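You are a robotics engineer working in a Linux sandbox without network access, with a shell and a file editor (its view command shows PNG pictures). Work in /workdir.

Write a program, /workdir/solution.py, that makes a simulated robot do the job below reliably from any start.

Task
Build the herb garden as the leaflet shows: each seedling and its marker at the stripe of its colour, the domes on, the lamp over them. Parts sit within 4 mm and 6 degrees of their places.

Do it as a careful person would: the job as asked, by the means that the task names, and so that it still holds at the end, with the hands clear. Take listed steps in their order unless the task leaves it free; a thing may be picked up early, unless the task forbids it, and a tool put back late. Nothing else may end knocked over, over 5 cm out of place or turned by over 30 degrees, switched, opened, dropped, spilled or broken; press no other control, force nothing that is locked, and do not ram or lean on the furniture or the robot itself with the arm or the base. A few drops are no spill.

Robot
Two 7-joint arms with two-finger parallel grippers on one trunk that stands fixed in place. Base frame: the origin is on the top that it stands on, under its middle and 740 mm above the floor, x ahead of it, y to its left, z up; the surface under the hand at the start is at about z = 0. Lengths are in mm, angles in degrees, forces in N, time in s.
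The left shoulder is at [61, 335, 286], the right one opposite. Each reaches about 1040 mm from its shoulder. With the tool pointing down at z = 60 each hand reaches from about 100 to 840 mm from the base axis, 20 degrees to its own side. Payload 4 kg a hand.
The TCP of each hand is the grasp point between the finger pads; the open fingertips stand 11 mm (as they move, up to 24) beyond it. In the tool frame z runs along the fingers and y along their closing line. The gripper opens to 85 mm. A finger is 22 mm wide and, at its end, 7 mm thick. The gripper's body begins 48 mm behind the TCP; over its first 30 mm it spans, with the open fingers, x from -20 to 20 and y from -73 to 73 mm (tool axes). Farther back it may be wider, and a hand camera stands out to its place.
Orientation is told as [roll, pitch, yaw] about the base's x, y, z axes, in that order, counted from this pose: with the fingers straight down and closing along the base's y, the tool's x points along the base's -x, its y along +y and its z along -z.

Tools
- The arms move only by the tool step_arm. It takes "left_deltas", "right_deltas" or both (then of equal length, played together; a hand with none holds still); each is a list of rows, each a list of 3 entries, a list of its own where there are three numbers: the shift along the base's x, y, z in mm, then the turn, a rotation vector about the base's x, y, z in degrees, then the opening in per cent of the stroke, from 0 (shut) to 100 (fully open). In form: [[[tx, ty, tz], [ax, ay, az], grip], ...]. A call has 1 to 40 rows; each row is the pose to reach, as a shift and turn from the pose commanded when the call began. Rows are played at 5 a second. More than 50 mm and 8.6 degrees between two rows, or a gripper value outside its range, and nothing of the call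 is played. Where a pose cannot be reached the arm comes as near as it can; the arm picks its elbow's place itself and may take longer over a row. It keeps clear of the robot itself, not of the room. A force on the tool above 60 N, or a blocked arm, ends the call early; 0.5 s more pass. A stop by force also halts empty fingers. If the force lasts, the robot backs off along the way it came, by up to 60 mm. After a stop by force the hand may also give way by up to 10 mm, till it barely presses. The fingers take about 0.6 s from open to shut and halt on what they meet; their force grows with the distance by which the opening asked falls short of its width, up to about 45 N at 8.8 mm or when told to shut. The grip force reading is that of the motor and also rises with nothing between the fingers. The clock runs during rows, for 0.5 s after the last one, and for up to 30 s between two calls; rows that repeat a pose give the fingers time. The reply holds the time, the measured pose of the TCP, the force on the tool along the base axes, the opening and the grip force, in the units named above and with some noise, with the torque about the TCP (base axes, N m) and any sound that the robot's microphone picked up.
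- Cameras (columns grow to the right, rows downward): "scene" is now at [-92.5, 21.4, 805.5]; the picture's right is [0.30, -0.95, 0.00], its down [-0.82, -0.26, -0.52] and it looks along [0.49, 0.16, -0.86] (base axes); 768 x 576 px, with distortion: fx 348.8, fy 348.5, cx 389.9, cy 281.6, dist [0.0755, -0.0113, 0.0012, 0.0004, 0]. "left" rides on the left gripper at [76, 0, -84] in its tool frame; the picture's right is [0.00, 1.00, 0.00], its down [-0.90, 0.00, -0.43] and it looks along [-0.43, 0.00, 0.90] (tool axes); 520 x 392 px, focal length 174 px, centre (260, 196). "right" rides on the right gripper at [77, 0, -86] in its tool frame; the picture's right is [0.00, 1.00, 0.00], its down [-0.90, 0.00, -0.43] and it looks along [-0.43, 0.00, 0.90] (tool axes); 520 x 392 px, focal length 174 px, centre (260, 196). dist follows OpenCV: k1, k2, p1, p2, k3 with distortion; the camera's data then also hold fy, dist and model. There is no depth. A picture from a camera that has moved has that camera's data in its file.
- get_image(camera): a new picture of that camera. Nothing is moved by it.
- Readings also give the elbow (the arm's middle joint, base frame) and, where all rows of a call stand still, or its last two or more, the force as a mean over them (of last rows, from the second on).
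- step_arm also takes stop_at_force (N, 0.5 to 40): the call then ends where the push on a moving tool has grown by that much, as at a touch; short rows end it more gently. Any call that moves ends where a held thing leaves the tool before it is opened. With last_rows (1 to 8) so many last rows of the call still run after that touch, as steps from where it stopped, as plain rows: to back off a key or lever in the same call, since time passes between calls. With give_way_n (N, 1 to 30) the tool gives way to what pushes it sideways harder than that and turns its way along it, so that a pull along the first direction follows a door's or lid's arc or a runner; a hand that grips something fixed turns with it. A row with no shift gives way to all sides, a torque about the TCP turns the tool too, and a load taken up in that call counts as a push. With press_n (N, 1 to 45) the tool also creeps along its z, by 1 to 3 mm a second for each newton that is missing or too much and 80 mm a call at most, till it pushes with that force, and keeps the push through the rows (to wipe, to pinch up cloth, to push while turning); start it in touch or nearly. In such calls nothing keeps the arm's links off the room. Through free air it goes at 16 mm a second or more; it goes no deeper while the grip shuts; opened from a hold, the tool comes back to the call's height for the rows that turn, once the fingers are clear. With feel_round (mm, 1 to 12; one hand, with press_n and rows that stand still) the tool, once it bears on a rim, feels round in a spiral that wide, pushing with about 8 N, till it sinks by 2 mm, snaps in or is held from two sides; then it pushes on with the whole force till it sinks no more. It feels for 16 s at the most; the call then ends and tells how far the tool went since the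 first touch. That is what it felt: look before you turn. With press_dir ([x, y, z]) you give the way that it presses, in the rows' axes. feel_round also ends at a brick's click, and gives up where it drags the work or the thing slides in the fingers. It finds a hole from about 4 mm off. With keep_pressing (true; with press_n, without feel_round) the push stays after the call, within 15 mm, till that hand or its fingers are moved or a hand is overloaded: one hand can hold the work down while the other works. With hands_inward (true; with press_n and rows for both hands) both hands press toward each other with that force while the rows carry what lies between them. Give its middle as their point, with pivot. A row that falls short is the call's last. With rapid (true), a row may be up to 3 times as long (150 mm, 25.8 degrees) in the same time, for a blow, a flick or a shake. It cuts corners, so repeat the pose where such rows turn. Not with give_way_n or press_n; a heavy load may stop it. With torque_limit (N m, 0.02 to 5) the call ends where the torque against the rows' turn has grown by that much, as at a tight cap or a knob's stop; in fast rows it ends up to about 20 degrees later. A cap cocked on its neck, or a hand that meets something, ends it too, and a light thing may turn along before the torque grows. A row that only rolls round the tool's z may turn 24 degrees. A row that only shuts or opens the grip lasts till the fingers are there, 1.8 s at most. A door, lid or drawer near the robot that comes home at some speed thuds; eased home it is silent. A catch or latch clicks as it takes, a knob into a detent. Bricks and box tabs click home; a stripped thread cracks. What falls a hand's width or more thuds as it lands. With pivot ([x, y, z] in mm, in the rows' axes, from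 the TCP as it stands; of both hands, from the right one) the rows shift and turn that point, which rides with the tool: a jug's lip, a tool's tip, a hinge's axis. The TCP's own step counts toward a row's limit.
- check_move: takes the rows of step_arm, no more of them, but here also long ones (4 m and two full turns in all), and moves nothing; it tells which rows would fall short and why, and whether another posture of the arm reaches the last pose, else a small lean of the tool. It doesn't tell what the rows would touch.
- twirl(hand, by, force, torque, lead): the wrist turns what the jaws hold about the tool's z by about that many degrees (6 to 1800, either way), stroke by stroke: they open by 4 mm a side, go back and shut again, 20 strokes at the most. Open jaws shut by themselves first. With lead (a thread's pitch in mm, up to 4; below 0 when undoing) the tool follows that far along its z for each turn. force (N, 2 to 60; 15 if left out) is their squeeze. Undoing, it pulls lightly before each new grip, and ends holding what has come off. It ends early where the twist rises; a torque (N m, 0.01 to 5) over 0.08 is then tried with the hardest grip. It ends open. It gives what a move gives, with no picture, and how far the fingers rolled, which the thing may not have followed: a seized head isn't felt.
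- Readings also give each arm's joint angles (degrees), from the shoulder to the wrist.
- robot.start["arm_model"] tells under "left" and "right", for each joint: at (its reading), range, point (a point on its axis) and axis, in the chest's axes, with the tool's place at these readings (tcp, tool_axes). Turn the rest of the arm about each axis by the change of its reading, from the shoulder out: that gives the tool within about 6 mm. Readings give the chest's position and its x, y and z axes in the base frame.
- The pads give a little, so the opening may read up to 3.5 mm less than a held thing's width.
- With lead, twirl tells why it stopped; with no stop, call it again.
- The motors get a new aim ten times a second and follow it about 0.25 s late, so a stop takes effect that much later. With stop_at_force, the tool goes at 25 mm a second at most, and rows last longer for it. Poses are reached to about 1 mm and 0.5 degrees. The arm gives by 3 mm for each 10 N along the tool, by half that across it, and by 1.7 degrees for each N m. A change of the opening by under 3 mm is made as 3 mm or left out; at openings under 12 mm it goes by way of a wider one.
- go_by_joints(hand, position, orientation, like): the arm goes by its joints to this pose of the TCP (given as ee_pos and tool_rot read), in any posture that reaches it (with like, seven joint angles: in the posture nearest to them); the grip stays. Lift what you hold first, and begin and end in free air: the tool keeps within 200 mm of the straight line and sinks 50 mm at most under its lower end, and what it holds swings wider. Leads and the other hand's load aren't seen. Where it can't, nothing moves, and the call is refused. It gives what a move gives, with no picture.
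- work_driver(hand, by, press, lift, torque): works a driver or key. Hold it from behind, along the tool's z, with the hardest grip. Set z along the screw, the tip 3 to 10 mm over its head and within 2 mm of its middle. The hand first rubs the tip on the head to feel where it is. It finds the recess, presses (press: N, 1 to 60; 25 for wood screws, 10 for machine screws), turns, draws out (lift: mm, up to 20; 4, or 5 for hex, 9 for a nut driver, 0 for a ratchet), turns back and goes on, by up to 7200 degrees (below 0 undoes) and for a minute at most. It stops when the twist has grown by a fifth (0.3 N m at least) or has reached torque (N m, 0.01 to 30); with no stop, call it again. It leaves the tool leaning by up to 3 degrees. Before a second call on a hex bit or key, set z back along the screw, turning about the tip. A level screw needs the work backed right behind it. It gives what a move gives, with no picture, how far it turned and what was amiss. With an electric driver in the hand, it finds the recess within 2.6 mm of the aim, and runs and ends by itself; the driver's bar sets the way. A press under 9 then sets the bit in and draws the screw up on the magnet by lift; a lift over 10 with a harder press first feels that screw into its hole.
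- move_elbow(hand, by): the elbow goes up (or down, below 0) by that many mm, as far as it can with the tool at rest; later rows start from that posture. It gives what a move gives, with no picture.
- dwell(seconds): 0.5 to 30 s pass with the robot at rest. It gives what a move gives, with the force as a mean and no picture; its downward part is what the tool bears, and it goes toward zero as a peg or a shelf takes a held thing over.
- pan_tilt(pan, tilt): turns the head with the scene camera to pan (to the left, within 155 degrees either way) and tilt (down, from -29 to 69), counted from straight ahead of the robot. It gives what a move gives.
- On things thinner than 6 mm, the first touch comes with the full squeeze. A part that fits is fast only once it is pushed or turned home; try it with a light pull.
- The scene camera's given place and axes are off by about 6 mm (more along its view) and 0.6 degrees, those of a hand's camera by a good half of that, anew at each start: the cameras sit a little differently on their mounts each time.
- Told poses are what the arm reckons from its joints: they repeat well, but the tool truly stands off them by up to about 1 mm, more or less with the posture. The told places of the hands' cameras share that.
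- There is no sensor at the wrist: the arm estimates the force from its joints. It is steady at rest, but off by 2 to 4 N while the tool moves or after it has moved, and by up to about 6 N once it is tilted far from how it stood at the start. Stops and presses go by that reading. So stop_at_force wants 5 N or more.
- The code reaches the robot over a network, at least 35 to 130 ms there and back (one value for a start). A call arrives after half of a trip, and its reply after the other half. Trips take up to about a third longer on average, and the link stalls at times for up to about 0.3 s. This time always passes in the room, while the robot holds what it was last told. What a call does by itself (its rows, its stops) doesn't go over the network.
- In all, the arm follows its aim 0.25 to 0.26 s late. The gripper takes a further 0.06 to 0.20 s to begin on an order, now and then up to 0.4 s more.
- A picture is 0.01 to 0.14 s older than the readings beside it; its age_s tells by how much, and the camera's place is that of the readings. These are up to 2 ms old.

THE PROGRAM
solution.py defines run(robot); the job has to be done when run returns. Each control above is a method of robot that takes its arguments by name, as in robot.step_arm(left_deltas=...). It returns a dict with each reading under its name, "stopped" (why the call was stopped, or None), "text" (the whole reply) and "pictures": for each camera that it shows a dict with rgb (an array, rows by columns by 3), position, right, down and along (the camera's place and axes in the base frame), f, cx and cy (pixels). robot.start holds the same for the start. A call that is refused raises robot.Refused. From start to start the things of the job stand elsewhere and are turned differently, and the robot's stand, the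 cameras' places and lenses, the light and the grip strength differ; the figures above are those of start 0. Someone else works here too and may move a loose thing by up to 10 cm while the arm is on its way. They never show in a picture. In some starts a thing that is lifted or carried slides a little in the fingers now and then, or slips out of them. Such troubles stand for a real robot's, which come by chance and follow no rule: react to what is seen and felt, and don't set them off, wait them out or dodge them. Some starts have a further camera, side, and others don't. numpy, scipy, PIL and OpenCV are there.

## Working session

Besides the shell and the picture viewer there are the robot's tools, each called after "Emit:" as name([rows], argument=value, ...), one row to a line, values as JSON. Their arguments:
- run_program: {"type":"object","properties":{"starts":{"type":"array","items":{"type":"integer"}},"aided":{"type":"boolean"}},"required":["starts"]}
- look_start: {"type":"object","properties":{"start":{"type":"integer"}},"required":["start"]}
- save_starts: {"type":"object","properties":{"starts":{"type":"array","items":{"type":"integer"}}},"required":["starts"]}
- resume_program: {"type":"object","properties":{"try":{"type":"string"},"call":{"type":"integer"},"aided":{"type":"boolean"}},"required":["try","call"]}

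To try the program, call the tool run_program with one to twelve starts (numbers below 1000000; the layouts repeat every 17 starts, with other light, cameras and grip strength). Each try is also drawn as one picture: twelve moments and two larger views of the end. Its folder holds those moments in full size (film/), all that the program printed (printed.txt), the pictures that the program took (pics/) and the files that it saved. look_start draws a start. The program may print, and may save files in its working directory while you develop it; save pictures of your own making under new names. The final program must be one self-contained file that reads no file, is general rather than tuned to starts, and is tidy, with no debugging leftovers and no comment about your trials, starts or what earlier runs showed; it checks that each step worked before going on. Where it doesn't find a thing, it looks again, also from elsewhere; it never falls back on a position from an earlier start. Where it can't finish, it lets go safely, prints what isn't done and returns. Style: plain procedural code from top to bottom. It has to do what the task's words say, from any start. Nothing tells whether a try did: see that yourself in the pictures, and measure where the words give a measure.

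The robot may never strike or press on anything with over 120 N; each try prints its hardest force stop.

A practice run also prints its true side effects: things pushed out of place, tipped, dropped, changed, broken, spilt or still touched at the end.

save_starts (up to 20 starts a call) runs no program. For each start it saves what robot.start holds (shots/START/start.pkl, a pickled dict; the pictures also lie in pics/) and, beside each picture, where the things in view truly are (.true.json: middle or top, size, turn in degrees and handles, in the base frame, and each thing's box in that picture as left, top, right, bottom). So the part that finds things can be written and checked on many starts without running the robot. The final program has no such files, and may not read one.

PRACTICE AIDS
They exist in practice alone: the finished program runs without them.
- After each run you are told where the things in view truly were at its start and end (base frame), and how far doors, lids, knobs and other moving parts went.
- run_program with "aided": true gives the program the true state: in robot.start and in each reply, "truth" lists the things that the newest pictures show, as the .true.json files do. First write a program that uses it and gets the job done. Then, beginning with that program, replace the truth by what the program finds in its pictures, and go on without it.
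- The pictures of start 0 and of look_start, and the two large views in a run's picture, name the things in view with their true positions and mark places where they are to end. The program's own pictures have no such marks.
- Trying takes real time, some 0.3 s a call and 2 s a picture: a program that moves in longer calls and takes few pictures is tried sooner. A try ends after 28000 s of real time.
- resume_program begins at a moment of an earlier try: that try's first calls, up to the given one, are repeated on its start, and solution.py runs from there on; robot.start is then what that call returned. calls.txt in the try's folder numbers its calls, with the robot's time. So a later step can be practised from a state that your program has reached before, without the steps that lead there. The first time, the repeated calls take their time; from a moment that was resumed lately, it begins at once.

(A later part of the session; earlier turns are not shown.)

View /workdir/tmp/a.png

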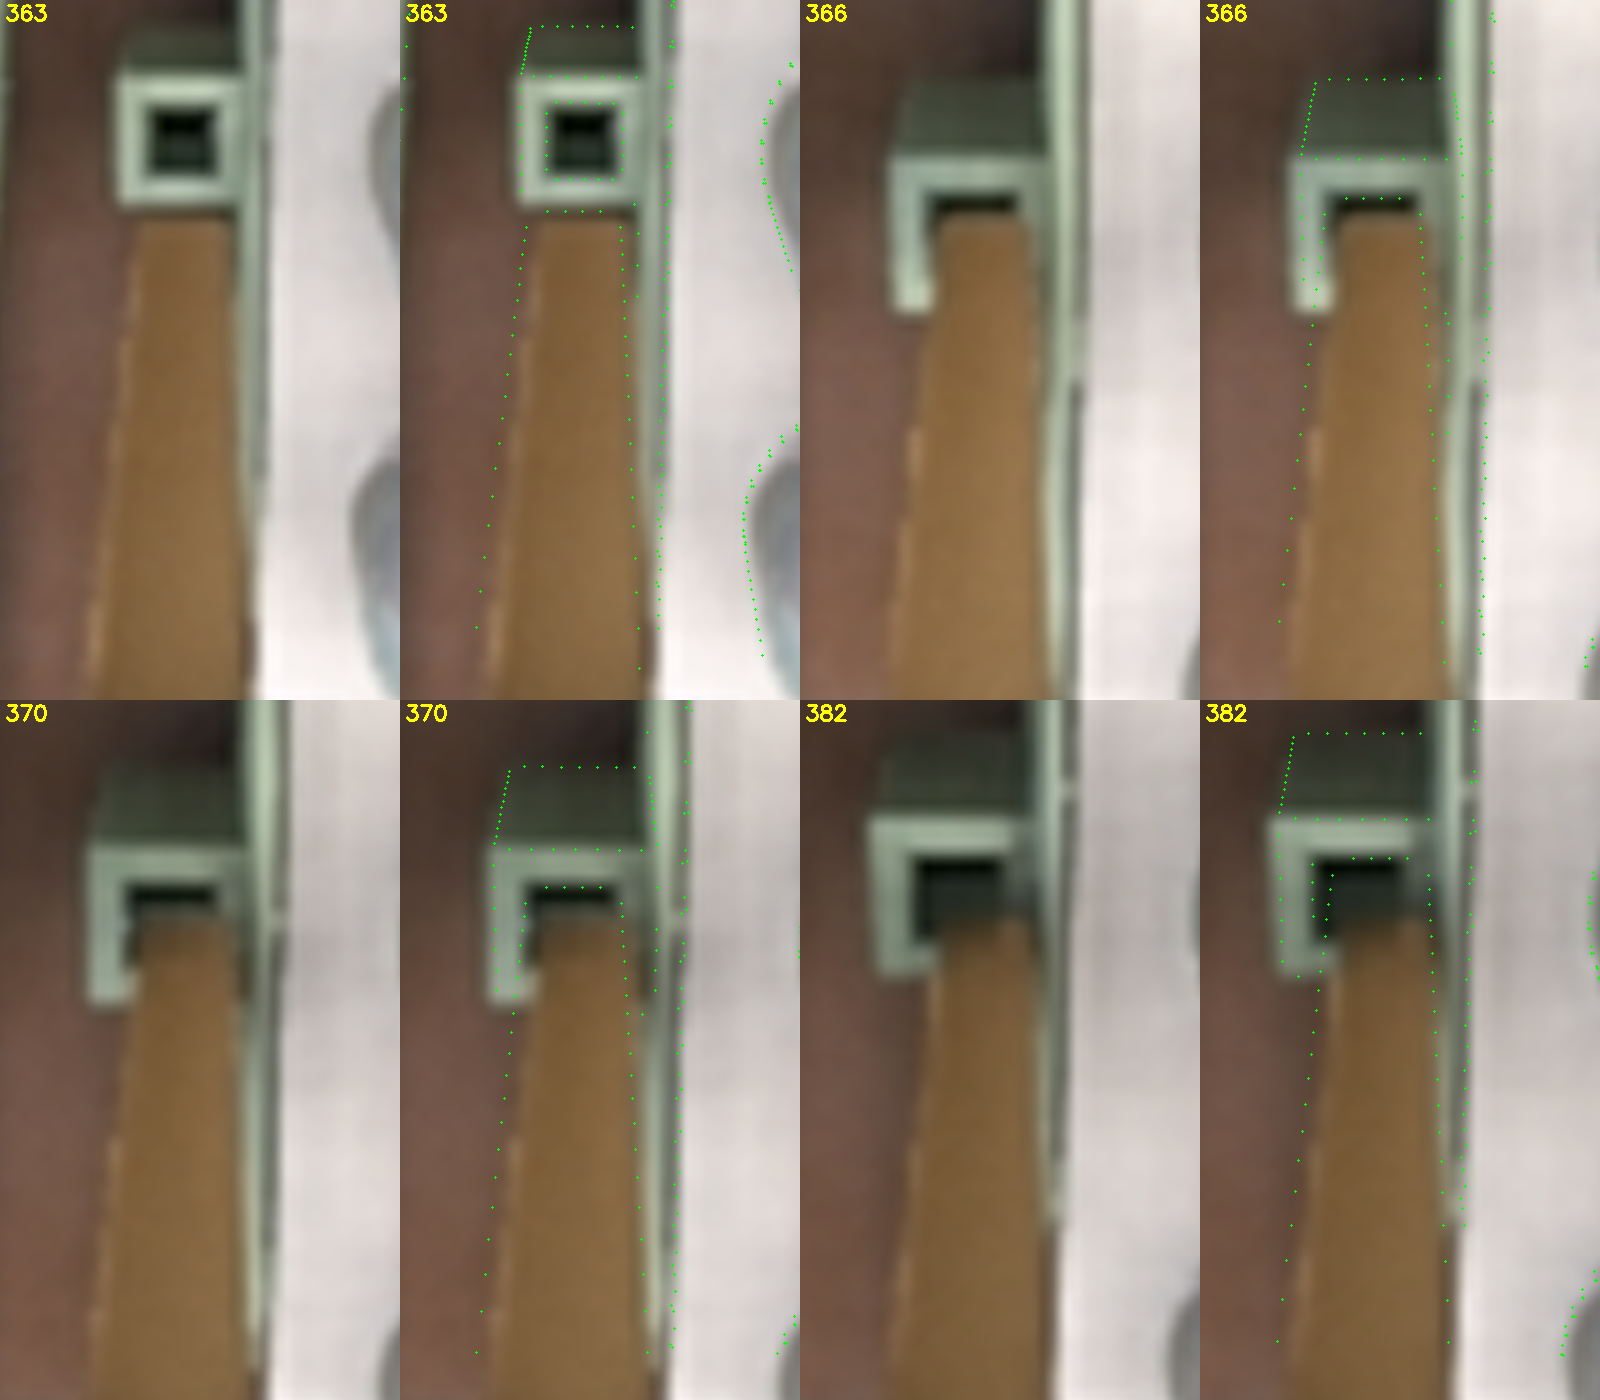

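```bash
cd /workdir && wc -l src/*.py && cat src/a_frames.py src/b_models.py
```

```text
   83 src/a_frames.py
  222 src/b_models.py
  491 src/c_vision.py
  212 src/d_motion.py
  105 src/e_survey.py
  396 src/f_job.py
 1509 total
"""Build the herb garden in the order of its leaflet.

The hands' cameras survey the table and calibrate themselves on what they see.
Each part is then looked at, picked up, measured in the fingers, set into its
place under a force guard and checked in a further picture.
Lengths are in mm, angles in degrees, forces in N; poses are 4 x 4 matrices.
"""
import itertools

import cv2
import numpy as np
from scipy import ndimage
from scipy.spatial import ConvexHull
from scipy.spatial.transform import Rotation

HANDS = ("left", "right")
state = {}      # the robot, its last reply, the grips, the camera mounts, the map of the table
parts = {}      # name -> {"model", "pose", "on": the part or hand that carries it}


# ---------------------------------------------------------------- poses

def pose(x=0., y=0., z=0., yaw=0., pitch=0., roll=0.):
    T = np.eye(4)
    T[:3, :3] = Rotation.from_euler("xyz", [roll, pitch, yaw], degrees=True).as_matrix()
    T[:3, 3] = x, y, z
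    return T


def twist(step):
    """The pose of a shift and a rotation vector."""
    T = np.eye(4)
    T[:3, :3] = Rotation.from_rotvec(step[3:], degrees=True).as_matrix()
    T[:3, 3] = step[:3]
    return T


def difference(A, B):
    """The shift and the rotation vector that lead from pose A to pose B, in base axes."""
    turn = Rotation.from_matrix(B[:3, :3] @ A[:3, :3].T).as_rotvec(degrees=True)
    return np.r_[B[:3, 3] - A[:3, 3], turn]


def displaced(T, step):
    """A pose after a shift and a turn about its own origin, both in base axes."""
    moved = twist(np.r_[step, 0., 0., 0.][:6])
    moved[:3, :3] = moved[:3, :3] @ T[:3, :3]
    moved[:3, 3] += T[:3, 3]
    return moved


def raised(T, height):
    return displaced(T, [0., 0., height])


def inverse(T):
    return np.linalg.inv(T)


def apply(T, points):
    return np.asarray(points, float) @ T[:3, :3].T + T[:3, 3]


def norm(vectors):
    return np.linalg.norm(vectors, axis=-1)


def unit(vectors):
    return vectors / np.maximum(norm(vectors), 1e-9)[..., None]


def bearing(vector):
    return np.degrees(np.arctan2(vector[1], vector[0]))


def wrap(angle):
    return (angle + 180.) % 360. - 180.


def tilt(T):
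    return np.degrees(np.arccos(np.clip(T[2, 2], -1., 1.)))


# ---------------------------------------------------------------- shapes
# A model is a list of convex pieces. A row of a piece's "edges" holds a point, the edge's
# direction, the normals of the two faces that meet there and the radius of its rounding.

def edge_rows(points, along, normal_a, normal_b, rounding=0.):
    columns = [np.broadcast_to(v, np.shape(points)) for v in (points, along, normal_a, normal_b)]
    return np.hstack(columns + [np.full((len(points), 1), rounding)])


def stations(a, b):
    """Points spread between a and b, clear of both ends."""
    count = int(np.ceil(norm(b - a) ** 0.7 * 0.7))
    return a + np.outer((np.arange(count) + 0.75) / (count + 0.5), b - a)


def spokes(count):
    angles = np.arange(count) * 2 * np.pi / count
    return np.c_[np.cos(angles), np.sin(angles), np.zeros(count)]


def convex(corners, colour, edges, **more):
    planes = np.unique(ConvexHull(corners).equations.round(4), axis=0)
    middle = (corners.min(0) + corners.max(0)) / 2
    return dict(corners=corners, planes=planes, middle=middle, radius=norm(corners - middle).max(),
                colour=colour, edges=np.vstack(edges), **more)


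def box(x, y, z, colour=None, rounding=0.):
    low, high = np.sort(np.array([x, y, z], float)).T
    middle, half, axes = (low + high) / 2, (high - low) / 2 - rounding, np.eye(3)
    edges = []
    for axis, sign_a, sign_b in itertools.product(range(3), (-1, 1), (-1, 1)):
        a, b = sign_a * axes[axis - 1], sign_b * axes[axis - 2]
        centre, arm = middle + (a + b) * half, axes[axis] * half
        edges.append(edge_rows(stations(centre - arm, centre + arm), axes[axis], a, b, rounding))
    return convex(np.array(list(itertools.product(x, y, z)), float), colour, edges)


def plate(contour, thickness, colour):
    """An upright flat piece from its (x, z) contour, counterclockwise."""
    corners, face = np.insert(np.array(contour, float), 1, 0., axis=1), np.array([0., thickness / 2, 0.])
    sides = np.roll(corners, -1, axis=0) - corners
    normals, edges = unit(np.cross(sides, -face)), []
    for corner, side, normal, before in zip(corners, sides, normals, np.roll(normals, 1, axis=0)):
        edges.append(edge_rows(stations(corner - face, corner + face), unit(face), normal, before))
        edges += [edge_rows(stations(corner, corner + side) + out, unit(side), normal, unit(out)) for out in (face, -face)]
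    return convex(np.vstack([corners + face, corners - face]), colour, edges)


def lathe(profile, colour=None, at=(0., 0.), rounding=0.):
    """A round piece from its (radius, height) profile, bottom first."""
    profile, foot, up = np.array(profile, float), np.r_[at, 0.], np.array([0., 0., 1.])
    slopes = unit(np.diff(profile, axis=0))
    normals = np.vstack([[0., -1.], slopes[:, ::-1] * [1, -1], [0., 1.]])
    out, edges = spokes(int(profile[:, 0].max() * 1.2) + 12), []
    for (radius, z), below, above in zip(profile, normals, normals[1:]):
        edges.append(edge_rows(foot + radius * out + z * up, np.cross(up, out),
                               below[0] * out + below[1] * up, above[0] * out + above[1] * up, rounding))
    corners = np.vstack([foot + radius * spokes(14) + z * up for radius, z in profile])
    return convex(corners, colour, edges, profile=profile, foot=foot)


def mark(corners, colour=None):
    """An outline on a level face that looks up: a hole, a slot or a stripe."""
    corners, up = np.array(corners, float), [0., 0., 1.]
    sides = zip(corners, np.roll(corners, -1, axis=0))
    if len(corners) > 4:
        edges = [edge_rows(corners, unit(np.roll(corners, -1, axis=0) - np.roll(corners, 1, axis=0)), up, up)]
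    else:
        edges = [edge_rows(stations(a, b), unit(b - a), up, up) for a, b in sides]
    return dict(corners=corners, middle=corners.mean(0), colour=colour, edges=np.vstack(edges))


def round_mark(x, y, z, radius, colour=None):
    return mark(np.array([x, y, z]) + radius * spokes(int(radius * 1.2) + 12), colour)


def square_mark(x, y, z, length, width):
    return mark([(x + i * length / 2, y + j * width / 2, z) for i, j in ((-1, -1), (1, -1), (1, 1), (-1, 1))])


def solids(model):
    return [piece for piece in model if "planes" in piece]


# ---------------------------------------------------------------- the kit
# Each part's origin lies in the middle of its underside; the tank's socket is on its +y side.

HERBS = {"basil": "red", "thyme": "purple", "chives": "yellow"}
STATIONS = (-80., 0., 80.)              # x of the deck's holes, stripes and slots
HOLE_Y, STRIPE_Y, SLOT_Y = 12., -27.6, -42.
RING, SOCKET_Y, LAMP_ARM = (118., 36.), 74.3, 62.
RACK_SLOTS, RACK_POST = (-52., 0., 52.), -102.


def seedling_model(colour):
    return [lathe([(19, 33), (19, 58)], colour), lathe([(14.6, 0), (19, 33)]),
            round_mark(0, 0, 58, 16.1, "other"), dict(lathe([(7, 58), (15, 72), (13, 81)]), edges=None)]


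def marker_model(colour):
    stem = [(-3.4, 0), (3.4, 0), (6.6, 4.6), (6.6, 22), (-6.6, 22), (-6.6, 4.6)]
    return [box((-16.2, 16.2), (-2, 2), (24.4, 50.6), colour), box((-16.2, 16.2), (-4.7, 4.7), (22, 24.4), colour),
            plate(stem, 2.5, colour)]


def post_model(x=0., z=0.):
    return [box((x - 7, x + 7), (-7, 7), (z, z + 190), "wood", 1.)]


def rack_model():
    return [box((-127, 83), (-25, 25), (0, 30), "wood")]


MODELS = {
    "tank": [box((-140, 140), (side * 58.3, side * 62.3), (0, 62), "green", 1.8) for side in (-1, 1)]
    + [box((side * 136, side * 140), (-62.3, 62.3), (0, 62), "green", 1.8) for side in (-1, 1)]
    + [dict(box((-138, 138), (-60, 60), (0, 4), "green"), edges=None),
       box((-12.4, 12.4), (SOCKET_Y - 12.4, SOCKET_Y + 12.4), (0, 56.5), "green"),
       square_mark(0, SOCKET_Y, 56.5, 15, 15),
       lathe([(16, 4), (16, 25)], "green", RING), round_mark(*RING, 25, 13.6)],
    "deck": [box((-135, 135), (-57.5, 57.5), (0, 6), "white"), round_mark(*RING, 6, 5.6)]
    + [box((x - 3, x + 3), (-51, -21), (6, 22), "white", 1.) for x in (-40, 40)]
    + [round_mark(x, HOLE_Y, 6, 24, "other") for x in STATIONS]
    + [square_mark(x, STRIPE_Y, 6, 34, 10) for x in STATIONS]
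    + [square_mark(x, SLOT_Y, 6, 15.2, 4.3) for x in STATIONS],
    "float": [lathe([(12.5, 0), (12.5, 16)], "white"), lathe([(3.5, 16), (3.5, 74)], "orange")],
    "pot": [lathe([(18.7, 0), (23.5, 38)], "clay"), lathe([(28, 38), (28, 41)], "clay"),
            lathe([(23.5, 41), (23.5, 52)], "clay"), round_mark(0, 0, 52, 20)],
    "dome": [lathe([(28.3, 0), (28.3, 44), (26, 51), (22.6, 55), (17, 59)], "clear", rounding=0.01)],
    "lamp": [box((-110, 110), (-16, 16), (0, 25), "green", 3.5),
             box((-12.4, 12.4), (14, LAMP_ARM - 12.4), (13, 25), "green"),
             box((-12.4, 12.4), (LAMP_ARM - 12.4, LAMP_ARM + 12.4), (0, 25), "green")],
    "post": post_model(),
    "rack": rack_model(),
    "full rack": rack_model() + post_model(RACK_POST, 6.)
    + [box((x - 16.2, x + 16.2), (-2, 2), (32.4, 58.6)) for x in RACK_SLOTS],
    "robot": [lathe([(54, 0), (54, 58)]), box((-55, 48), (-32, 32), (58, 115)), lathe([(18, 115), (18, 900)]),
              lathe([(48, 0), (48, 330)], at=(60, 330)), lathe([(48, 0), (48, 330)], at=(60, -330))],
}
MODELS.update({herb + " seedling": seedling_model(colour) for herb, colour in HERBS.items()})
MODELS.update({herb + " marker": marker_model(colour) for herb, colour in HERBS.items()})


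# ---------------------------------------------------------------- the robot's build

SHOULDER = {"left": np.array([60., 330., 286.]), "right": np.array([60., -330., 286.])}
SIDE = {"left": 1, "right": -1}
JOINT_SIGNS = {"left": np.array([-1, 1, 1, 1, 1, 1, 1]), "right": np.array([1, 1, -1, 1, -1, 1, -1])}
UPPER_ARM, FOREARM, HAND_LENGTH = 421., 314.5, 309.5
TOLD_DOWN = np.diag([-1., 1., -1., 1.])     # the tool's axes where its orientation reads zero
CAMERA_AHEAD = np.diag([1., -1., -1., 1.])  # fingers down, the camera on the +x side
STROKE = 85.


def fingertip(width):
    """How far the fingertips stand beyond the TCP at this opening."""
    return np.sqrt(57.15 ** 2 - (width / 2 - 5.5) ** 2) - 32.8


def finger_spans(width):
    """The x, y and z spans in the tool frame of both pads and of the links behind them."""
    tip, gap = fingertip(width), width / 2
    pad = [((-11, 11), (gap, gap + 7.5), (tip - 38, tip)), ((-11, 11), (gap + 7, gap + 14), (tip - 45, tip - 7))]
    links = [((-20, 20), (gap + 2, gap + 26), (-48, tip - 42)), ((-20, 20), (0, 58 + width * 0.18), (-95, -48))]
    return [[(x, (side * y[0], side * y[1]), z) for x, y, z in spans for side in (-1, 1)] for spans in (pad, links)]


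HAND_BODY = [((-40, 40), (-38, 38), (-140, -75)), ((-62, -30), (-20, 20), (-140, -87)),
             ((52, 105), (-28, 28), (-140, -82)), ((-46, 85), (-48, 48), (-190, -140))]


def skin(spans, spacing):
    """Points on the faces of boxes."""
    points = []
    for span in spans:
        axes = [np.linspace(a, b, int(np.ceil(abs(b - a) / spacing)) + 1) for a, b in span]
        grid = np.stack(np.meshgrid(*axes, indexing="ij"), -1)
        shell = np.ones(grid.shape[:3], bool)
        shell[1:-1, 1:-1, 1:-1] = False
        points.append(grid[shell])
    return np.vstack(points)


def posture(hand, T):
    """The joint angles with the elbow up, and the elbow's and the wrist's place."""
    wrist = T[:3, 3] - HAND_LENGTH * T[:3, 2]
    arm = wrist - SHOULDER[hand]
    span, azimuth = norm(arm), bearing(arm)
    fold = np.clip((span ** 2 - UPPER_ARM ** 2 - FOREARM ** 2) / (2 * UPPER_ARM * FOREARM), -1., 1.)
    bend = np.arccos(fold)
    lift = np.arccos(arm[2] / span) - np.arctan2(FOREARM * np.sin(bend), UPPER_ARM + FOREARM * fold)
    elbow = SHOULDER[hand] + UPPER_ARM * np.r_[unit(arm[:2]) * np.sin(lift), np.cos(lift)]
    local = pose(yaw=azimuth, pitch=np.degrees(lift + bend))[:3, :3].T @ T[:3, :3]
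    roll, nod = bearing(local[:, 2]), np.degrees(np.arccos(np.clip(local[2, 2], -1., 1.)))
    spin = bearing(-pose(yaw=roll, pitch=nod)[:3, :3].T @ local[:, 0])
    angles = np.array([azimuth, np.degrees(lift), 0., np.degrees(bend), roll, nod, spin])
    return angles * JOINT_SIGNS[hand], elbow, wrist


def strain(hand, T):
    """A cost for nearing the joints' limits and the wrist's straight pose; over 100 is out of reach."""
    q = posture(hand, T)[0]
    margins = np.array([150 - abs(q[0]), 143.5 - q[3], (q[3] - 18) * 0.5, 80 - abs(q[4]), q[5] - 8, 114 - q[5],
                        (165 - abs(q[6])) * 0.5])
    return float(np.sum(np.clip(1 - margins / 15, 0, None) ** 2 * 12 + (margins < 0) * 100))


def to_polar(hand, T):
    """The wrist's azimuth and radius round the shoulder, the TCP's height, the tool's heading and leans."""
    arm = T[:3, 3] - HAND_LENGTH * T[:3, 2] - SHOULDER[hand]
    roll, pitch, yaw = Rotation.from_matrix((T @ CAMERA_AHEAD)[:3, :3]).as_euler("xyz", degrees=True)
    return np.array([bearing(arm), norm(arm[:2]), T[2, 3], wrap(yaw - bearing(arm)), pitch, roll])


def from_polar(hand, polar):
    azimuth, radius, z, heading, pitch, roll = polar
    T = pose(z=z, yaw=azimuth + heading, pitch=pitch, roll=roll) @ CAMERA_AHEAD
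    T[:2, 3] = SHOULDER[hand][:2] + radius * pose(yaw=azimuth)[:2, 0] + HAND_LENGTH * T[:2, 2]
    return T
```

```bash
cd /workdir && cat src/c_vision.py
```

```text
# ---------------------------------------------------------------- pictures

ROWS = 300          # farther down, a hand's picture shows only the gripper
HAIR = np.array([0.5, 0.5])


def classify(image):
    """Masks of the materials, from each pixel's colour relative to the table's."""
    logs = np.log(cv2.GaussianBlur(image, (0, 0), 0.7) + 6)
    tints = np.stack([logs[..., 0] - logs[..., 1], logs[..., 2] - logs[..., 1], logs.mean(2)], -1)
    red, blue = tints[::2, ::2, 0], tints[::2, ::2, 1]
    brown = (red > 0.17) & (red < 0.44) & (abs(blue + 0.75 * red) < 0.12)
    table = np.median(tints[::2, ::2][brown], 0) if brown.sum() > 500 else np.array([0.3, -0.22, 4.5])
    a, b, light = np.moveaxis(tints - table, -1, 0)
    c = b + 0.75 * a
    return {"table": (a > -0.17) & (a < 0.12) & (c > -0.11) & (c < 0.14) & (light < 0.65) & (light > -1.),
            "wood": (a > -0.18) & (a < 0.15) & (c < -0.11) & (b > -0.58) & (b < -0.06),
            "clay": (a > 0.12) & (b < -0.3 * a), "orange": (a > 0.06) & (b < -0.11),
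            "red": (a > 0.2) & (b > -0.3 * a), "purple": (b > 0.32) & (a > -0.2),
            "yellow": (b < -0.5) & (a > -0.25) & (a < 0.1), "green": (a < -0.3) & (b > -0.13) & (b < 0.11),
            "white": (a > -0.42) & (a < -0.14) & (b > 0.08) & (light > 0.45),
            "clear": (a > -0.45) & (a < -0.19) & (b > 0.09) & (b < 0.32) & (light > -0.1)}


def told_camera(picture):
    T = np.eye(4)
    T[:3] = np.array([picture["right"], picture["down"], picture["along"], picture["position"]]).T
    return T


def make_view(hand, picture, width):
    image = picture["rgb"][:ROWS].astype(np.float32)
    told = told_camera(picture)
    view = dict(hand=hand, image=image, told=told, f=picture["f"], tool=told @ state["tool_in_camera"][hand],
                centre=np.array([picture["cx"], picture["cy"]]) - HAIR, masks=classify(image))
    fingers = np.zeros(image.shape[:2], np.uint8)
    for span in sum(finger_spans(width), []):
        fill(fingers, project(view, apply(view["tool"], list(itertools.product(*span)))), 1)
    view["clear"] = cv2.dilate(fingers, disc(2 if state["calibrated"] else 8)) == 0
    return view


def camera(view):
    return view["told"] @ state["mount"][view["hand"]]


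def project(view, points):
    C = camera(view)
    local = (points - C[:3, 3]) @ C[:3, :3]
    return local[:, :2] / np.maximum(local[:, 2:], 5.) * view["f"] + view["centre"]


def rays_of(view, pixels):
    return unit(np.c_[(pixels - view["centre"]) / view["f"], np.ones(len(pixels))]) @ camera(view)[:3, :3].T


def on_level(view, rays, z):
    """Where rays from the camera meet the level z."""
    eye = camera(view)[:3, 3]
    return eye + rays * (z - eye[2]) / np.minimum(rays[:, 2:], -0.05)


def lookup(mask, pixels):
    """A mask's values at these pixels; false outside the picture."""
    u, v = np.round(pixels).astype(int).T
    inside = (u >= 2) & (v >= 2) & (u < mask.shape[1] - 2) & (v < mask.shape[0] - 2)
    return inside & mask[v * inside, u * inside]


def disc(radius):
    return cv2.getStructuringElement(cv2.MORPH_ELLIPSE, (2 * radius + 1, 2 * radius + 1))


def fill(canvas, pixels, value):
    hull = cv2.convexHull(np.round(np.clip(pixels, -3000, 3000) * 8).astype(np.int32))
    cv2.fillConvexPoly(canvas, hull, int(value), shift=3)


def paint(view, model, T, canvas, corner=(0, 0), scale=1.):
    """Draw each piece's number, counted from 1, the nearest last."""
    eye = apply(inverse(T), camera(view)[:3, 3])
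    order = sorted(range(len(model)), key=lambda i: ("planes" not in model[i], -norm(model[i]["middle"] - eye)))
    for i in order:
        if "planes" in model[i] or (model[i]["colour"] and eye[2] > model[i]["middle"][2]):
            fill(canvas, (project(view, apply(T, model[i]["corners"])) + HAIR) / scale - HAIR - corner, i + 1)
    return canvas


def silhouettes(view, names):
    canvas = np.zeros(view["clear"].shape, np.uint8)
    for name in names:
        paint(view, parts[name]["model"], parts[name]["pose"], canvas)
    return canvas > 0


# ---------------------------------------------------------------- fitting a model to edges

def outline(model, eye):
    """Points and directions of the edges that face an eye given in the model's frame."""
    rows = np.vstack([piece["edges"] for piece in model if piece["edges"] is not None])
    points, along, a, b, rounding = rows[:, :3], rows[:, 3:6], rows[:, 6:9], rows[:, 9:12], rows[:, 12:]
    sight = unit(eye - points)
    front_a, front_b = (sight * a).sum(1) > 0, (sight * b).sum(1) > 0
    shown = np.where(rounding[:, 0] > 0, front_a != front_b, front_a | front_b)
    out = unit(np.cross(along, sight))
    out *= np.sign((out * (a + b)).sum(1))[:, None]
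    points, along = [(points + out * rounding)[shown]], [along[shown]]
    for piece in model:
        if "profile" not in piece or piece["edges"] is None:
            continue
        offset = eye - piece["foot"]
        for (r0, z0), (r1, z1) in zip(piece["profile"], piece["profile"][1:]):
            cosine = (r0 + (r1 - r0) * (offset[2] - z0) / (z1 - z0)) / max(norm(offset[:2]), 1e-6)
            for angle in np.arctan2(offset[1], offset[0]) + np.array([-1, 1]) * np.arccos(np.clip(cosine, -1, 1)):
                if abs(cosine) < 1:
                    ends = [piece["foot"] + [r * np.cos(angle), r * np.sin(angle), z] for r, z in ((r0, z0), (r1, z1))]
                    points.append(stations(*ends))
                    along.append(np.tile(unit(ends[1] - ends[0]), (len(points[-1]), 1)))
    return np.vstack(points), np.vstack(along)


def depths(points, eye, model, T, shrink=0.):
    """How far the rays from an eye through these points run before they enter a solid of a model."""
    back = inverse(T)
    sights, eye, nearest = unit(points - eye) @ T[:3, :3], apply(back, eye), np.full(len(points), np.inf)
    for piece in solids(model):
        near = np.flatnonzero(norm(np.cross(sights, piece["middle"] - eye)) < piece["radius"] + 2)
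        if len(near):
            normals, offsets = piece["planes"][:, :3], piece["planes"][:, 3] + shrink
            rates = sights[near] @ normals.T
            crossing = -(normals @ eye + offsets) / np.where(abs(rates) < 1e-9, 1e-9, rates)
            enters = np.where(rates <= -1e-9, crossing, 0.).max(1)
            leaves = np.where(rates > -1e-9, crossing, np.inf).min(1)
            nearest[near] = np.minimum(nearest[near], np.where(enters < leaves, enters, np.inf))
    return nearest


def in_sight(view, points, others):
    """Which points are in the picture and hidden neither by the fingers nor by these parts."""
    C = camera(view)
    shown = lookup(view["clear"], project(view, points)) & ((points - C[:3, 3]) @ C[:3, 2] > 25)
    for name in others:
        part, left = parts[name], points[shown]
        shrink = -1.5 if part["on"] in HANDS else 0.3
        shown[shown] = depths(left, C[:3, 3], part["model"], part["pose"], shrink) > norm(left - C[:3, 3])
    return shown


def visible_edges(view, model, T, others):
    """The model's edge points that the view should show, and their directions, in the model's frame."""
    eye = camera(view)[:3, 3]
    points, along = outline(model, apply(inverse(T), eye))
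    world = apply(T, points)
    keep = in_sight(view, world, others) & (depths(world, eye, model, T, 0.4) > norm(world - eye))
    return points[keep], along[keep]


def probe(view, model, T, others, reach):
    """For each visible edge point: its pixel, its normal there and the contrast along that normal."""
    points, along = visible_edges(view, model, T, others)
    if len(points) < 8:
        return None
    world, C = apply(T, points), camera(view)
    pixels = project(view, world)
    tangents = project(view, apply(T, points + along * 0.1)) - pixels
    weights = np.minimum(norm(tangents) * 20, 1.)
    tangents = unit(tangents)
    normals = tangents[:, ::-1] * [1, -1]
    local = (world - C[:3, 3]) @ C[:3, :3]
    slopes = np.c_[normals, -(normals * local[:, :2]).sum(1) / local[:, 2]] * view["f"] / local[:, 2:] @ C[:3, :3].T
    steps = np.arange(-reach - 1, reach + 1.1, 0.5)
    colours = 0.
    for side in (-1, 0, 1):
        grid = ((pixels + side * tangents)[:, None] + normals[:, None] * steps[:, None]).astype(np.float32)
        colours += cv2.remap(view["image"], grid, None, cv2.INTER_CUBIC, borderMode=cv2.BORDER_REPLICATE) / 3
    return dict(points=points, world=world, pixels=pixels, normals=normals, slopes=slopes, weights=weights,
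                steps=steps[1:-1], contrast=norm(colours[:, 2:] - colours[:, :-2]))


def jacobian(edges, F):
    """How far each edge point moves along its normal, in pixels, for a twist in frame F."""
    turning = np.cross(edges["world"] - F[:3, 3], edges["slopes"]) * np.pi / 180
    return np.c_[edges["slopes"] @ F[:3, :3], turning @ F[:3, :3]]


def nearest_edges(edges, reach):
    """The offset of the best contrast peak near each point, and how much it counts."""
    contrast, steps = edges["contrast"], edges["steps"]
    left, mid, right = contrast[:, :-2], contrast[:, 1:-1], contrast[:, 2:]
    merit = np.sqrt(mid) * (mid >= left) * (mid > right) * np.exp(-(steps[1:-1] / reach) ** 2)
    rows, best = np.arange(len(merit)), merit.argmax(1)
    a, b, c = left[rows, best], mid[rows, best], right[rows, best]
    offsets = steps[best + 1] + 0.25 * np.clip((a - c) / np.minimum(a - 2 * b + c, -1e-6), -1, 1)
    return offsets, (merit.max(1) > 0) * b ** 4 / (b ** 4 + 9. ** 4)


def best_jump(edges, J, spread):
    """Of many twists within the spread, the one that lays the most points on edges."""
    strength = ndimage.gaussian_filter1d(edges["contrast"] ** 2 / (edges["contrast"] ** 2 + 25. ** 2), 1., axis=1)
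    some = np.arange(0, len(J), 1 + len(J) // 300)
    draws, best = np.random.default_rng(0).normal(size=(900, 6)), np.zeros(6)
    draws[0] = 0
    for scale in (1., 0.35):
        tried = best + draws * scale
        index = np.clip(np.round(((tried * spread) @ J[some].T - edges["steps"][0]) * 2), 0, strength.shape[1] - 1)
        merit = strength[some, index.astype(int)] @ edges["weights"][some] / edges["weights"][some].sum()
        best = tried[np.argmax(merit - 0.004 * (tried ** 2).sum(1))]
    return best * spread


def fit(view, model, start, spread, others=(), frame=None):
    """The pose that lays a model on the picture's edges.

    spread: how far the start pose may be off, as three shifts and three turns in the axes of frame.
    The result's support is the share of the visible edge points that found an edge.
    """
    F = pose(*start[:3, 3]) if frame is None else frame
    spread, T, step = np.array(spread, float), start, np.zeros(6)
    edges = probe(view, model, T, others, 12)
    if edges:
        step = best_jump(edges, jacobian(edges, F), spread)
    for reach in (2.5, 1.5, 1.5, 1.):
        T = F @ twist(step) @ inverse(F) @ start
        edges = probe(view, model, T, others, 3)
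        if edges is None:
            return dict(pose=start, support=0., count=0)
        J = jacobian(edges, F @ twist(np.r_[step[:3], 0., 0., 0.]))
        offsets, found = nearest_edges(edges, reach)
        change = np.zeros(6)
        for _ in range(4):
            misses = offsets - J @ change
            weights = edges["weights"] * found / (1 + (misses / (0.35 * reach)) ** 2) / 0.6 ** 2
            H = (J.T * weights) @ J + np.diag(spread ** -2.)
            change = np.linalg.solve(H, (J.T * weights) @ offsets - step / spread ** 2)
        step = step + change
    support = np.average(found * (abs(misses) < 0.7), weights=edges["weights"])
    return dict(pose=F @ twist(step) @ inverse(F) @ start, support=support, count=edges["weights"].sum(),
                points=edges["points"], normals=edges["normals"], slopes=edges["slopes"], weights=weights,
                pixels=edges["pixels"] + edges["normals"] * offsets[:, None])


def colour_share(view, model, T, others=()):
    """The share of the model's main colour where the view should show it."""
    canvas, colour, C = paint(view, model, T, np.zeros(view["clear"].shape, np.uint8)), model[0]["colour"], camera(view)
    pixels = np.argwhere(np.isin(canvas, [i + 1 for i, piece in enumerate(model) if piece["colour"] == colour]))
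    pixels = pixels[::1 + len(pixels) // 500, ::-1]
    rays = rays_of(view, pixels)
    reach = depths(C[:3, 3] + rays, C[:3, 3], model, T)
    points = C[:3, 3] + rays * np.minimum(reach, 2000.)[:, None]
    shown = np.isfinite(reach) & in_sight(view, points, others)
    return lookup(view["masks"][colour], pixels[shown]).mean() if shown.any() else 0.


def all_but(name):
    return [other for other in parts if other != name]


def carried():
    return [name for name, part in parts.items() if part["on"] in HANDS]


def top(name):
    return max(apply(parts[name]["pose"], piece["corners"])[:, 2].max() for piece in parts[name]["model"])


# ---------------------------------------------------------------- searching a picture

def corners_of(model):
    return np.vstack([piece["corners"] for piece in solids(model)])


def match(view, model, T, masks, leeway):
    """Slide the model's coloured silhouette over the picture; the best score and the pose there."""
    corners = apply(T, corners_of(model))
    pixels, middle = project(view, corners), apply(T, model[0]["middle"])
    size = np.ptp(pixels, axis=0).max()
    level = int(np.clip(np.log2(size / 36), 0, 2))
    scale = 2 ** level
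    corner = np.floor(pixels.min(0) / scale).astype(int) - 4
    width, height = np.ceil(pixels.max(0) / scale).astype(int) + 5 - corner
    if size > 600:
        return 0., T
    canvas = paint(view, model, T, np.zeros((height, width), np.uint8), corner, scale)
    colours = np.array([None] + [piece["colour"] for piece in model])[canvas]
    solid = (canvas > 0).astype(np.uint8)
    around = (cv2.dilate(solid, disc(3)) > cv2.dilate(solid, disc(1))) | (colours == "other")
    present = [colour for colour in masks if (colours == colour).sum() > 3]
    if model[0]["colour"] not in present:
        return 0., T
    pad = int(leeway * view["f"] / norm(middle - camera(view)[:3, 3]) / scale) + 2
    scores = 0.
    for colour in present:
        inside = colours == colour
        kernel = (inside / inside.sum() - around / around.sum()).astype(np.float32) / len(present)
        shift = np.array([[1., 0., pad - corner[0]], [0., 1., pad - corner[1]]])
        patch = cv2.warpAffine(masks[colour][level], shift, (width + 2 * pad, height + 2 * pad))
        scores = scores + cv2.matchTemplate(patch, kernel, cv2.TM_CCORR)
    _, score, _, place = cv2.minMaxLoc(scores)
    ray = rays_of(view, project(view, middle[None]) + (np.array(place) - pad) * scale)
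    return score, displaced(T, on_level(view, ray, middle[2])[0] - middle)


def pyramids(view, model, ignore=False):
    """The masks of the model's colours at three scales."""
    masks = {}
    for colour in {piece["colour"] for piece in model} & set(view["masks"]):
        mask = (view["masks"][colour] & view["clear"] & np.logical_not(ignore)).astype(np.float32)
        masks[colour] = [cv2.resize(mask, None, fx=k, fy=k, interpolation=cv2.INTER_AREA) for k in (1, 0.5, 0.25)]
    return masks


def search(view, model, stances, turns, ignore, most, around=None):
    """Poses at which the picture may show the model, best first.

    stances: how the model may rest at the origin; turns: in how many directions each is tried;
    ignore: pixels that other parts explain; around: a point and a radius that limit the search.
    """
    masks = pyramids(view, model, ignore)
    hub, cell = model[0]["middle"] if len(model) < 5 else corners_of(model).mean(0), 40. + 30 * (turns > 1)
    spots = np.argwhere(cv2.erode(masks[model[0]["colour"]][0], np.ones((2, 2)))[::2, ::2] > 0)[:, ::-1] * 2.
    rays = rays_of(view, spots)
    ground = on_level(view, rays[rays[:, 2] < -0.45], apply(stances[0], hub)[2])[:, :2]
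    ground = ground[off_table(ground) < 0]
    if around:
        ground = ground[norm(ground - around[0][:2]) < around[1]]
    cells, index, counts = np.unique(np.floor(ground / cell), axis=0, return_inverse=True, return_counts=True)
    found = []
    for i in np.flatnonzero(counts >= 3):
        seed = ground[index.ravel() == i].mean(0)
        for stance, turn in itertools.product(stances, np.arange(turns) * 360. / turns):
            T = pose(yaw=turn) @ stance
            T[:2, 3] += seed - apply(T, hub)[:2]
            found.append(match(view, model, T, masks, cell * 0.7))
    best = []
    for score, T in sorted(found, key=lambda item: -item[0]):
        if score < 0.2 or len(best) == most:
            break
        if not any(alike(model, T, other, turns) for _, other in best):
            best.append((score, T))
    for spin in (180. / turns, 90. / turns, 45. / turns) if turns > 1 else (0.,):
        best = [max((match(view, model, turned_about(T, hub, spin * k), masks, 12.) for k in {0, -bool(spin), bool(spin)}),
                    key=lambda item: item[0]) for _, T in best]
    return sorted((item for item in best if item[0] > 0.3), key=lambda item: -item[0])


def turned_about(T, hub, angle):
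    about = pose(*apply(T, hub))
    return about @ pose(yaw=angle) @ inverse(about) @ T


def alike(model, A, B, turns):
    middle = corners_of(model).mean(0)
    return norm(apply(A, middle) - apply(B, middle)) < 25 and (turns == 1 or norm(difference(A, B)[3:]) < 40)


# ---------------------------------------------------------------- the map of free space

CELL = 15.
GRID_CORNER, GRID_SHAPE = np.array([-240., -1080., 0.]), (82, 145, 21)
GRID = GRID_CORNER + CELL * np.indices(GRID_SHAPE).reshape(3, -1).T


def carve(view):
    """Mark as free all space through which the view sees the table or a known part."""
    C = camera(view)
    known = cv2.dilate(silhouettes(view, parts).astype(np.uint8), disc(2)) > 0
    known &= cv2.dilate(silhouettes(view, carried()).astype(np.uint8), disc(4)) == 0
    for key, mask in (("bare", view["masks"]["table"]), ("free", view["masks"]["table"] | known)):
        mask = cv2.morphologyEx((mask & view["clear"]).astype(np.uint8), cv2.MORPH_CLOSE, disc(1))
        left = np.flatnonzero(~state[key] & ((GRID[:, 2] == 0) | (key == "free")))
        left = left[((GRID[left] - C[:3, 3]) @ C[:3, 2] > 20) & (unit(GRID[left] - C[:3, 3])[:, 2] < -0.4)]
        state[key][left] = lookup(cv2.morphologyEx(mask, cv2.MORPH_OPEN, disc(3)) > 0, project(view, GRID[left]))
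    bare = ndimage.binary_opening(state["bare"].reshape(GRID_SHAPE)[:, :, 0], iterations=2)
    labels, count = ndimage.label(ndimage.binary_dilation(bare, iterations=3))
    if count:
        table = bare & (labels == 1 + np.argmax(np.bincount(labels.ravel())[1:]))
        seen = (GRID_CORNER[:2] + CELL * np.argwhere(table)).astype(np.float32)
        state["table"] = ConvexHull(cv2.boxPoints(cv2.minAreaRect(seen))).equations
    state["clutter"] = None


def off_table(points, walls=False):
    """How far points lie outside the table as far as it was seen; with walls, the robot's side is open."""
    sides = state["table"][state["table"][:, 0] > -0.5] if walls else state["table"]
    return (points[:, :2] @ sides[:, :2].T + sides[:, 2]).max(1)


def clutter_distance(points):
    """How far points are from things on the table that are no part of the kit."""
    if state["clutter"] is None:
        filled = (~state["free"] & (off_table(GRID) < -CELL)).reshape(GRID_SHAPE)
        filled[:, :, 0] = ndimage.binary_opening(filled[:, :, 0], np.ones((2, 2)))
        for z in range(1, GRID_SHAPE[2]):
            filled[:, :, z] &= ndimage.binary_dilation(filled[:, :, z - 1]) if z % 2 else filled[:, :, z - 1]
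        state["clutter"] = (ndimage.distance_transform_edt(~filled) - 0.5) * CELL
    index = (points - GRID_CORNER) / CELL
    above = np.maximum(index[:, 2] - GRID_SHAPE[2] + 1, 0) * CELL
    return ndimage.map_coordinates(state["clutter"], index.T, order=1, mode="nearest") + above


# ---------------------------------------------------------------- taking stock

ROUND = ["pot", "dome", "float"] + [herb + " seedling" for herb in HERBS]
WANTED = {"tank": 1, "deck": 1, "full rack": 1, "lamp": 1, "pot": 3, "dome": 3, "float": 1}
WANTED.update({herb + " seedling": 1 for herb in HERBS})
FROM_AFAR = (5., 5., 6., 0.3, 0.3, 2.)


def share_in_sight(view, model, T, others):
    """How much of a model's outline the view shows."""
    whole = outline(model, apply(inverse(T), camera(view)[:3, 3]))[0]
    return in_sight(view, apply(T, whole), others).mean()


def evidence(views, model, T):
    """How strongly the views, taken together, speak for a model at this pose, and where they see it."""
    total, sightings = 0., []
    for view in views:
        if share_in_sight(view, model, T, parts) > 0.6:
            found = fit(view, model, T, FROM_AFAR, parts)
            merit = (found["support"] + match(view, model, found["pose"], pyramids(view, model), 3.)[0]) / 2
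            total += max(merit - 0.47, -0.15)
            if merit > 0.53:
                sightings.append((view, found))
    return total, sightings


def names_of(kind):
    return [kind] if WANTED[kind] == 1 else [f"{kind} {i + 1}" for i in range(WANTED[kind])]


def take_stock(views):
    """Search the views for the parts not yet known; every sighting is kept for the calibration."""
    for kind, wanted in WANTED.items():
        model, turns = MODELS[kind], 1 if kind in ROUND else 20
        names = [name for name in names_of(kind) if name not in parts]
        leads, weighed = [], []
        for view in views if names else []:
            if kind not in view.setdefault("leads", {}):
                view["leads"][kind] = search(view, model, [np.eye(4)], turns, silhouettes(view, parts), 2 + wanted)
            leads += view["leads"][kind]
        for _, T in sorted(leads, key=lambda item: -item[0]):
            taken = [other for _, other, _ in weighed] + [p["pose"] for p in parts.values() if p["model"] is model]
            if len(weighed) < 3 + wanted and not any(alike(model, T, other, turns) for other in taken):
                total, sightings = evidence(views, model, T)
                weighed.append((total, T, sightings))
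        for name, (total, T, sightings) in zip(names, sorted(weighed, key=lambda item: -item[0])):
            if total > 0.12 and sightings:
                parts[name] = dict(model=model, pose=T, on=None, sightings=sightings)


def adjust(views, tolerance):
    """Solve for the cameras' mounts and the parts' places from all sightings at once.

    A sighting that misses by much more than the tolerance, in pixels, counts for little.
    """
    names = [name for name in parts if parts[name].get("sightings")]
    slots = {key: 6 * i + np.arange(6) for i, key in enumerate(list(HANDS) + names + [id(view) for view in views])}
    spread = np.r_[[4., 4., 7., 0.35, 0.35, 0.35] * 2, [50., 50., 0.05, 0.01, 0.01, 20.] * len(names),
                   [0.4, 0.4, 0.4, 0.06, 0.06, 0.06] * len(views)]
    for _ in range(4):
        H, g = np.diag(spread ** -2.), np.zeros(len(spread))
        for hand in HANDS:
            g[slots[hand]] = -difference(np.eye(4), state["mount"][hand]) / spread[slots[hand]] ** 2
        for name in names:
            T = parts[name]["pose"]
            for view, found in parts[name]["sightings"]:
                edges = dict(found, world=apply(T, found["points"]))
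                misses = ((found["pixels"] - project(view, edges["world"])) * found["normals"]).sum(1)
                weights = found["weights"] / (1 + np.average(misses ** 2, weights=found["weights"]) / tolerance ** 2)
                by_camera = -jacobian(edges, camera(view))
                J = np.c_[jacobian(edges, T), by_camera, by_camera]
                index = np.r_[slots[name], slots[view["hand"]], slots[id(view)]]
                H[np.ix_(index, index)] += (J.T * weights) @ J
                g[index] += (J.T * weights) @ misses
        change = np.linalg.solve(H, g)
        for hand in HANDS:
            state["mount"][hand] = state["mount"][hand] @ twist(change[slots[hand]])
        for name in names:
            parts[name]["pose"] = parts[name]["pose"] @ twist(change[slots[name]])


def calibrate(views):
    """Find every part's edges in every view and adjust, more narrowly each time."""
    for spread, tolerance in ((FROM_AFAR, 2.), ((2., 2., 2., 0.2, 0.2, 0.6), 1.), ((0.7, 0.7, 0.7, 0.1, 0.1, 0.2), 0.7)):
        for name, part in parts.items():
            if "sightings" in part:
                fits = [(view, fit(view, part["model"], part["pose"], spread, all_but(name))) for view in views]
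                part["sightings"] = [(view, found) for view, found in fits
                                     if found["support"] > 0.4 and found["count"] > 25]
        adjust(views, tolerance)
```

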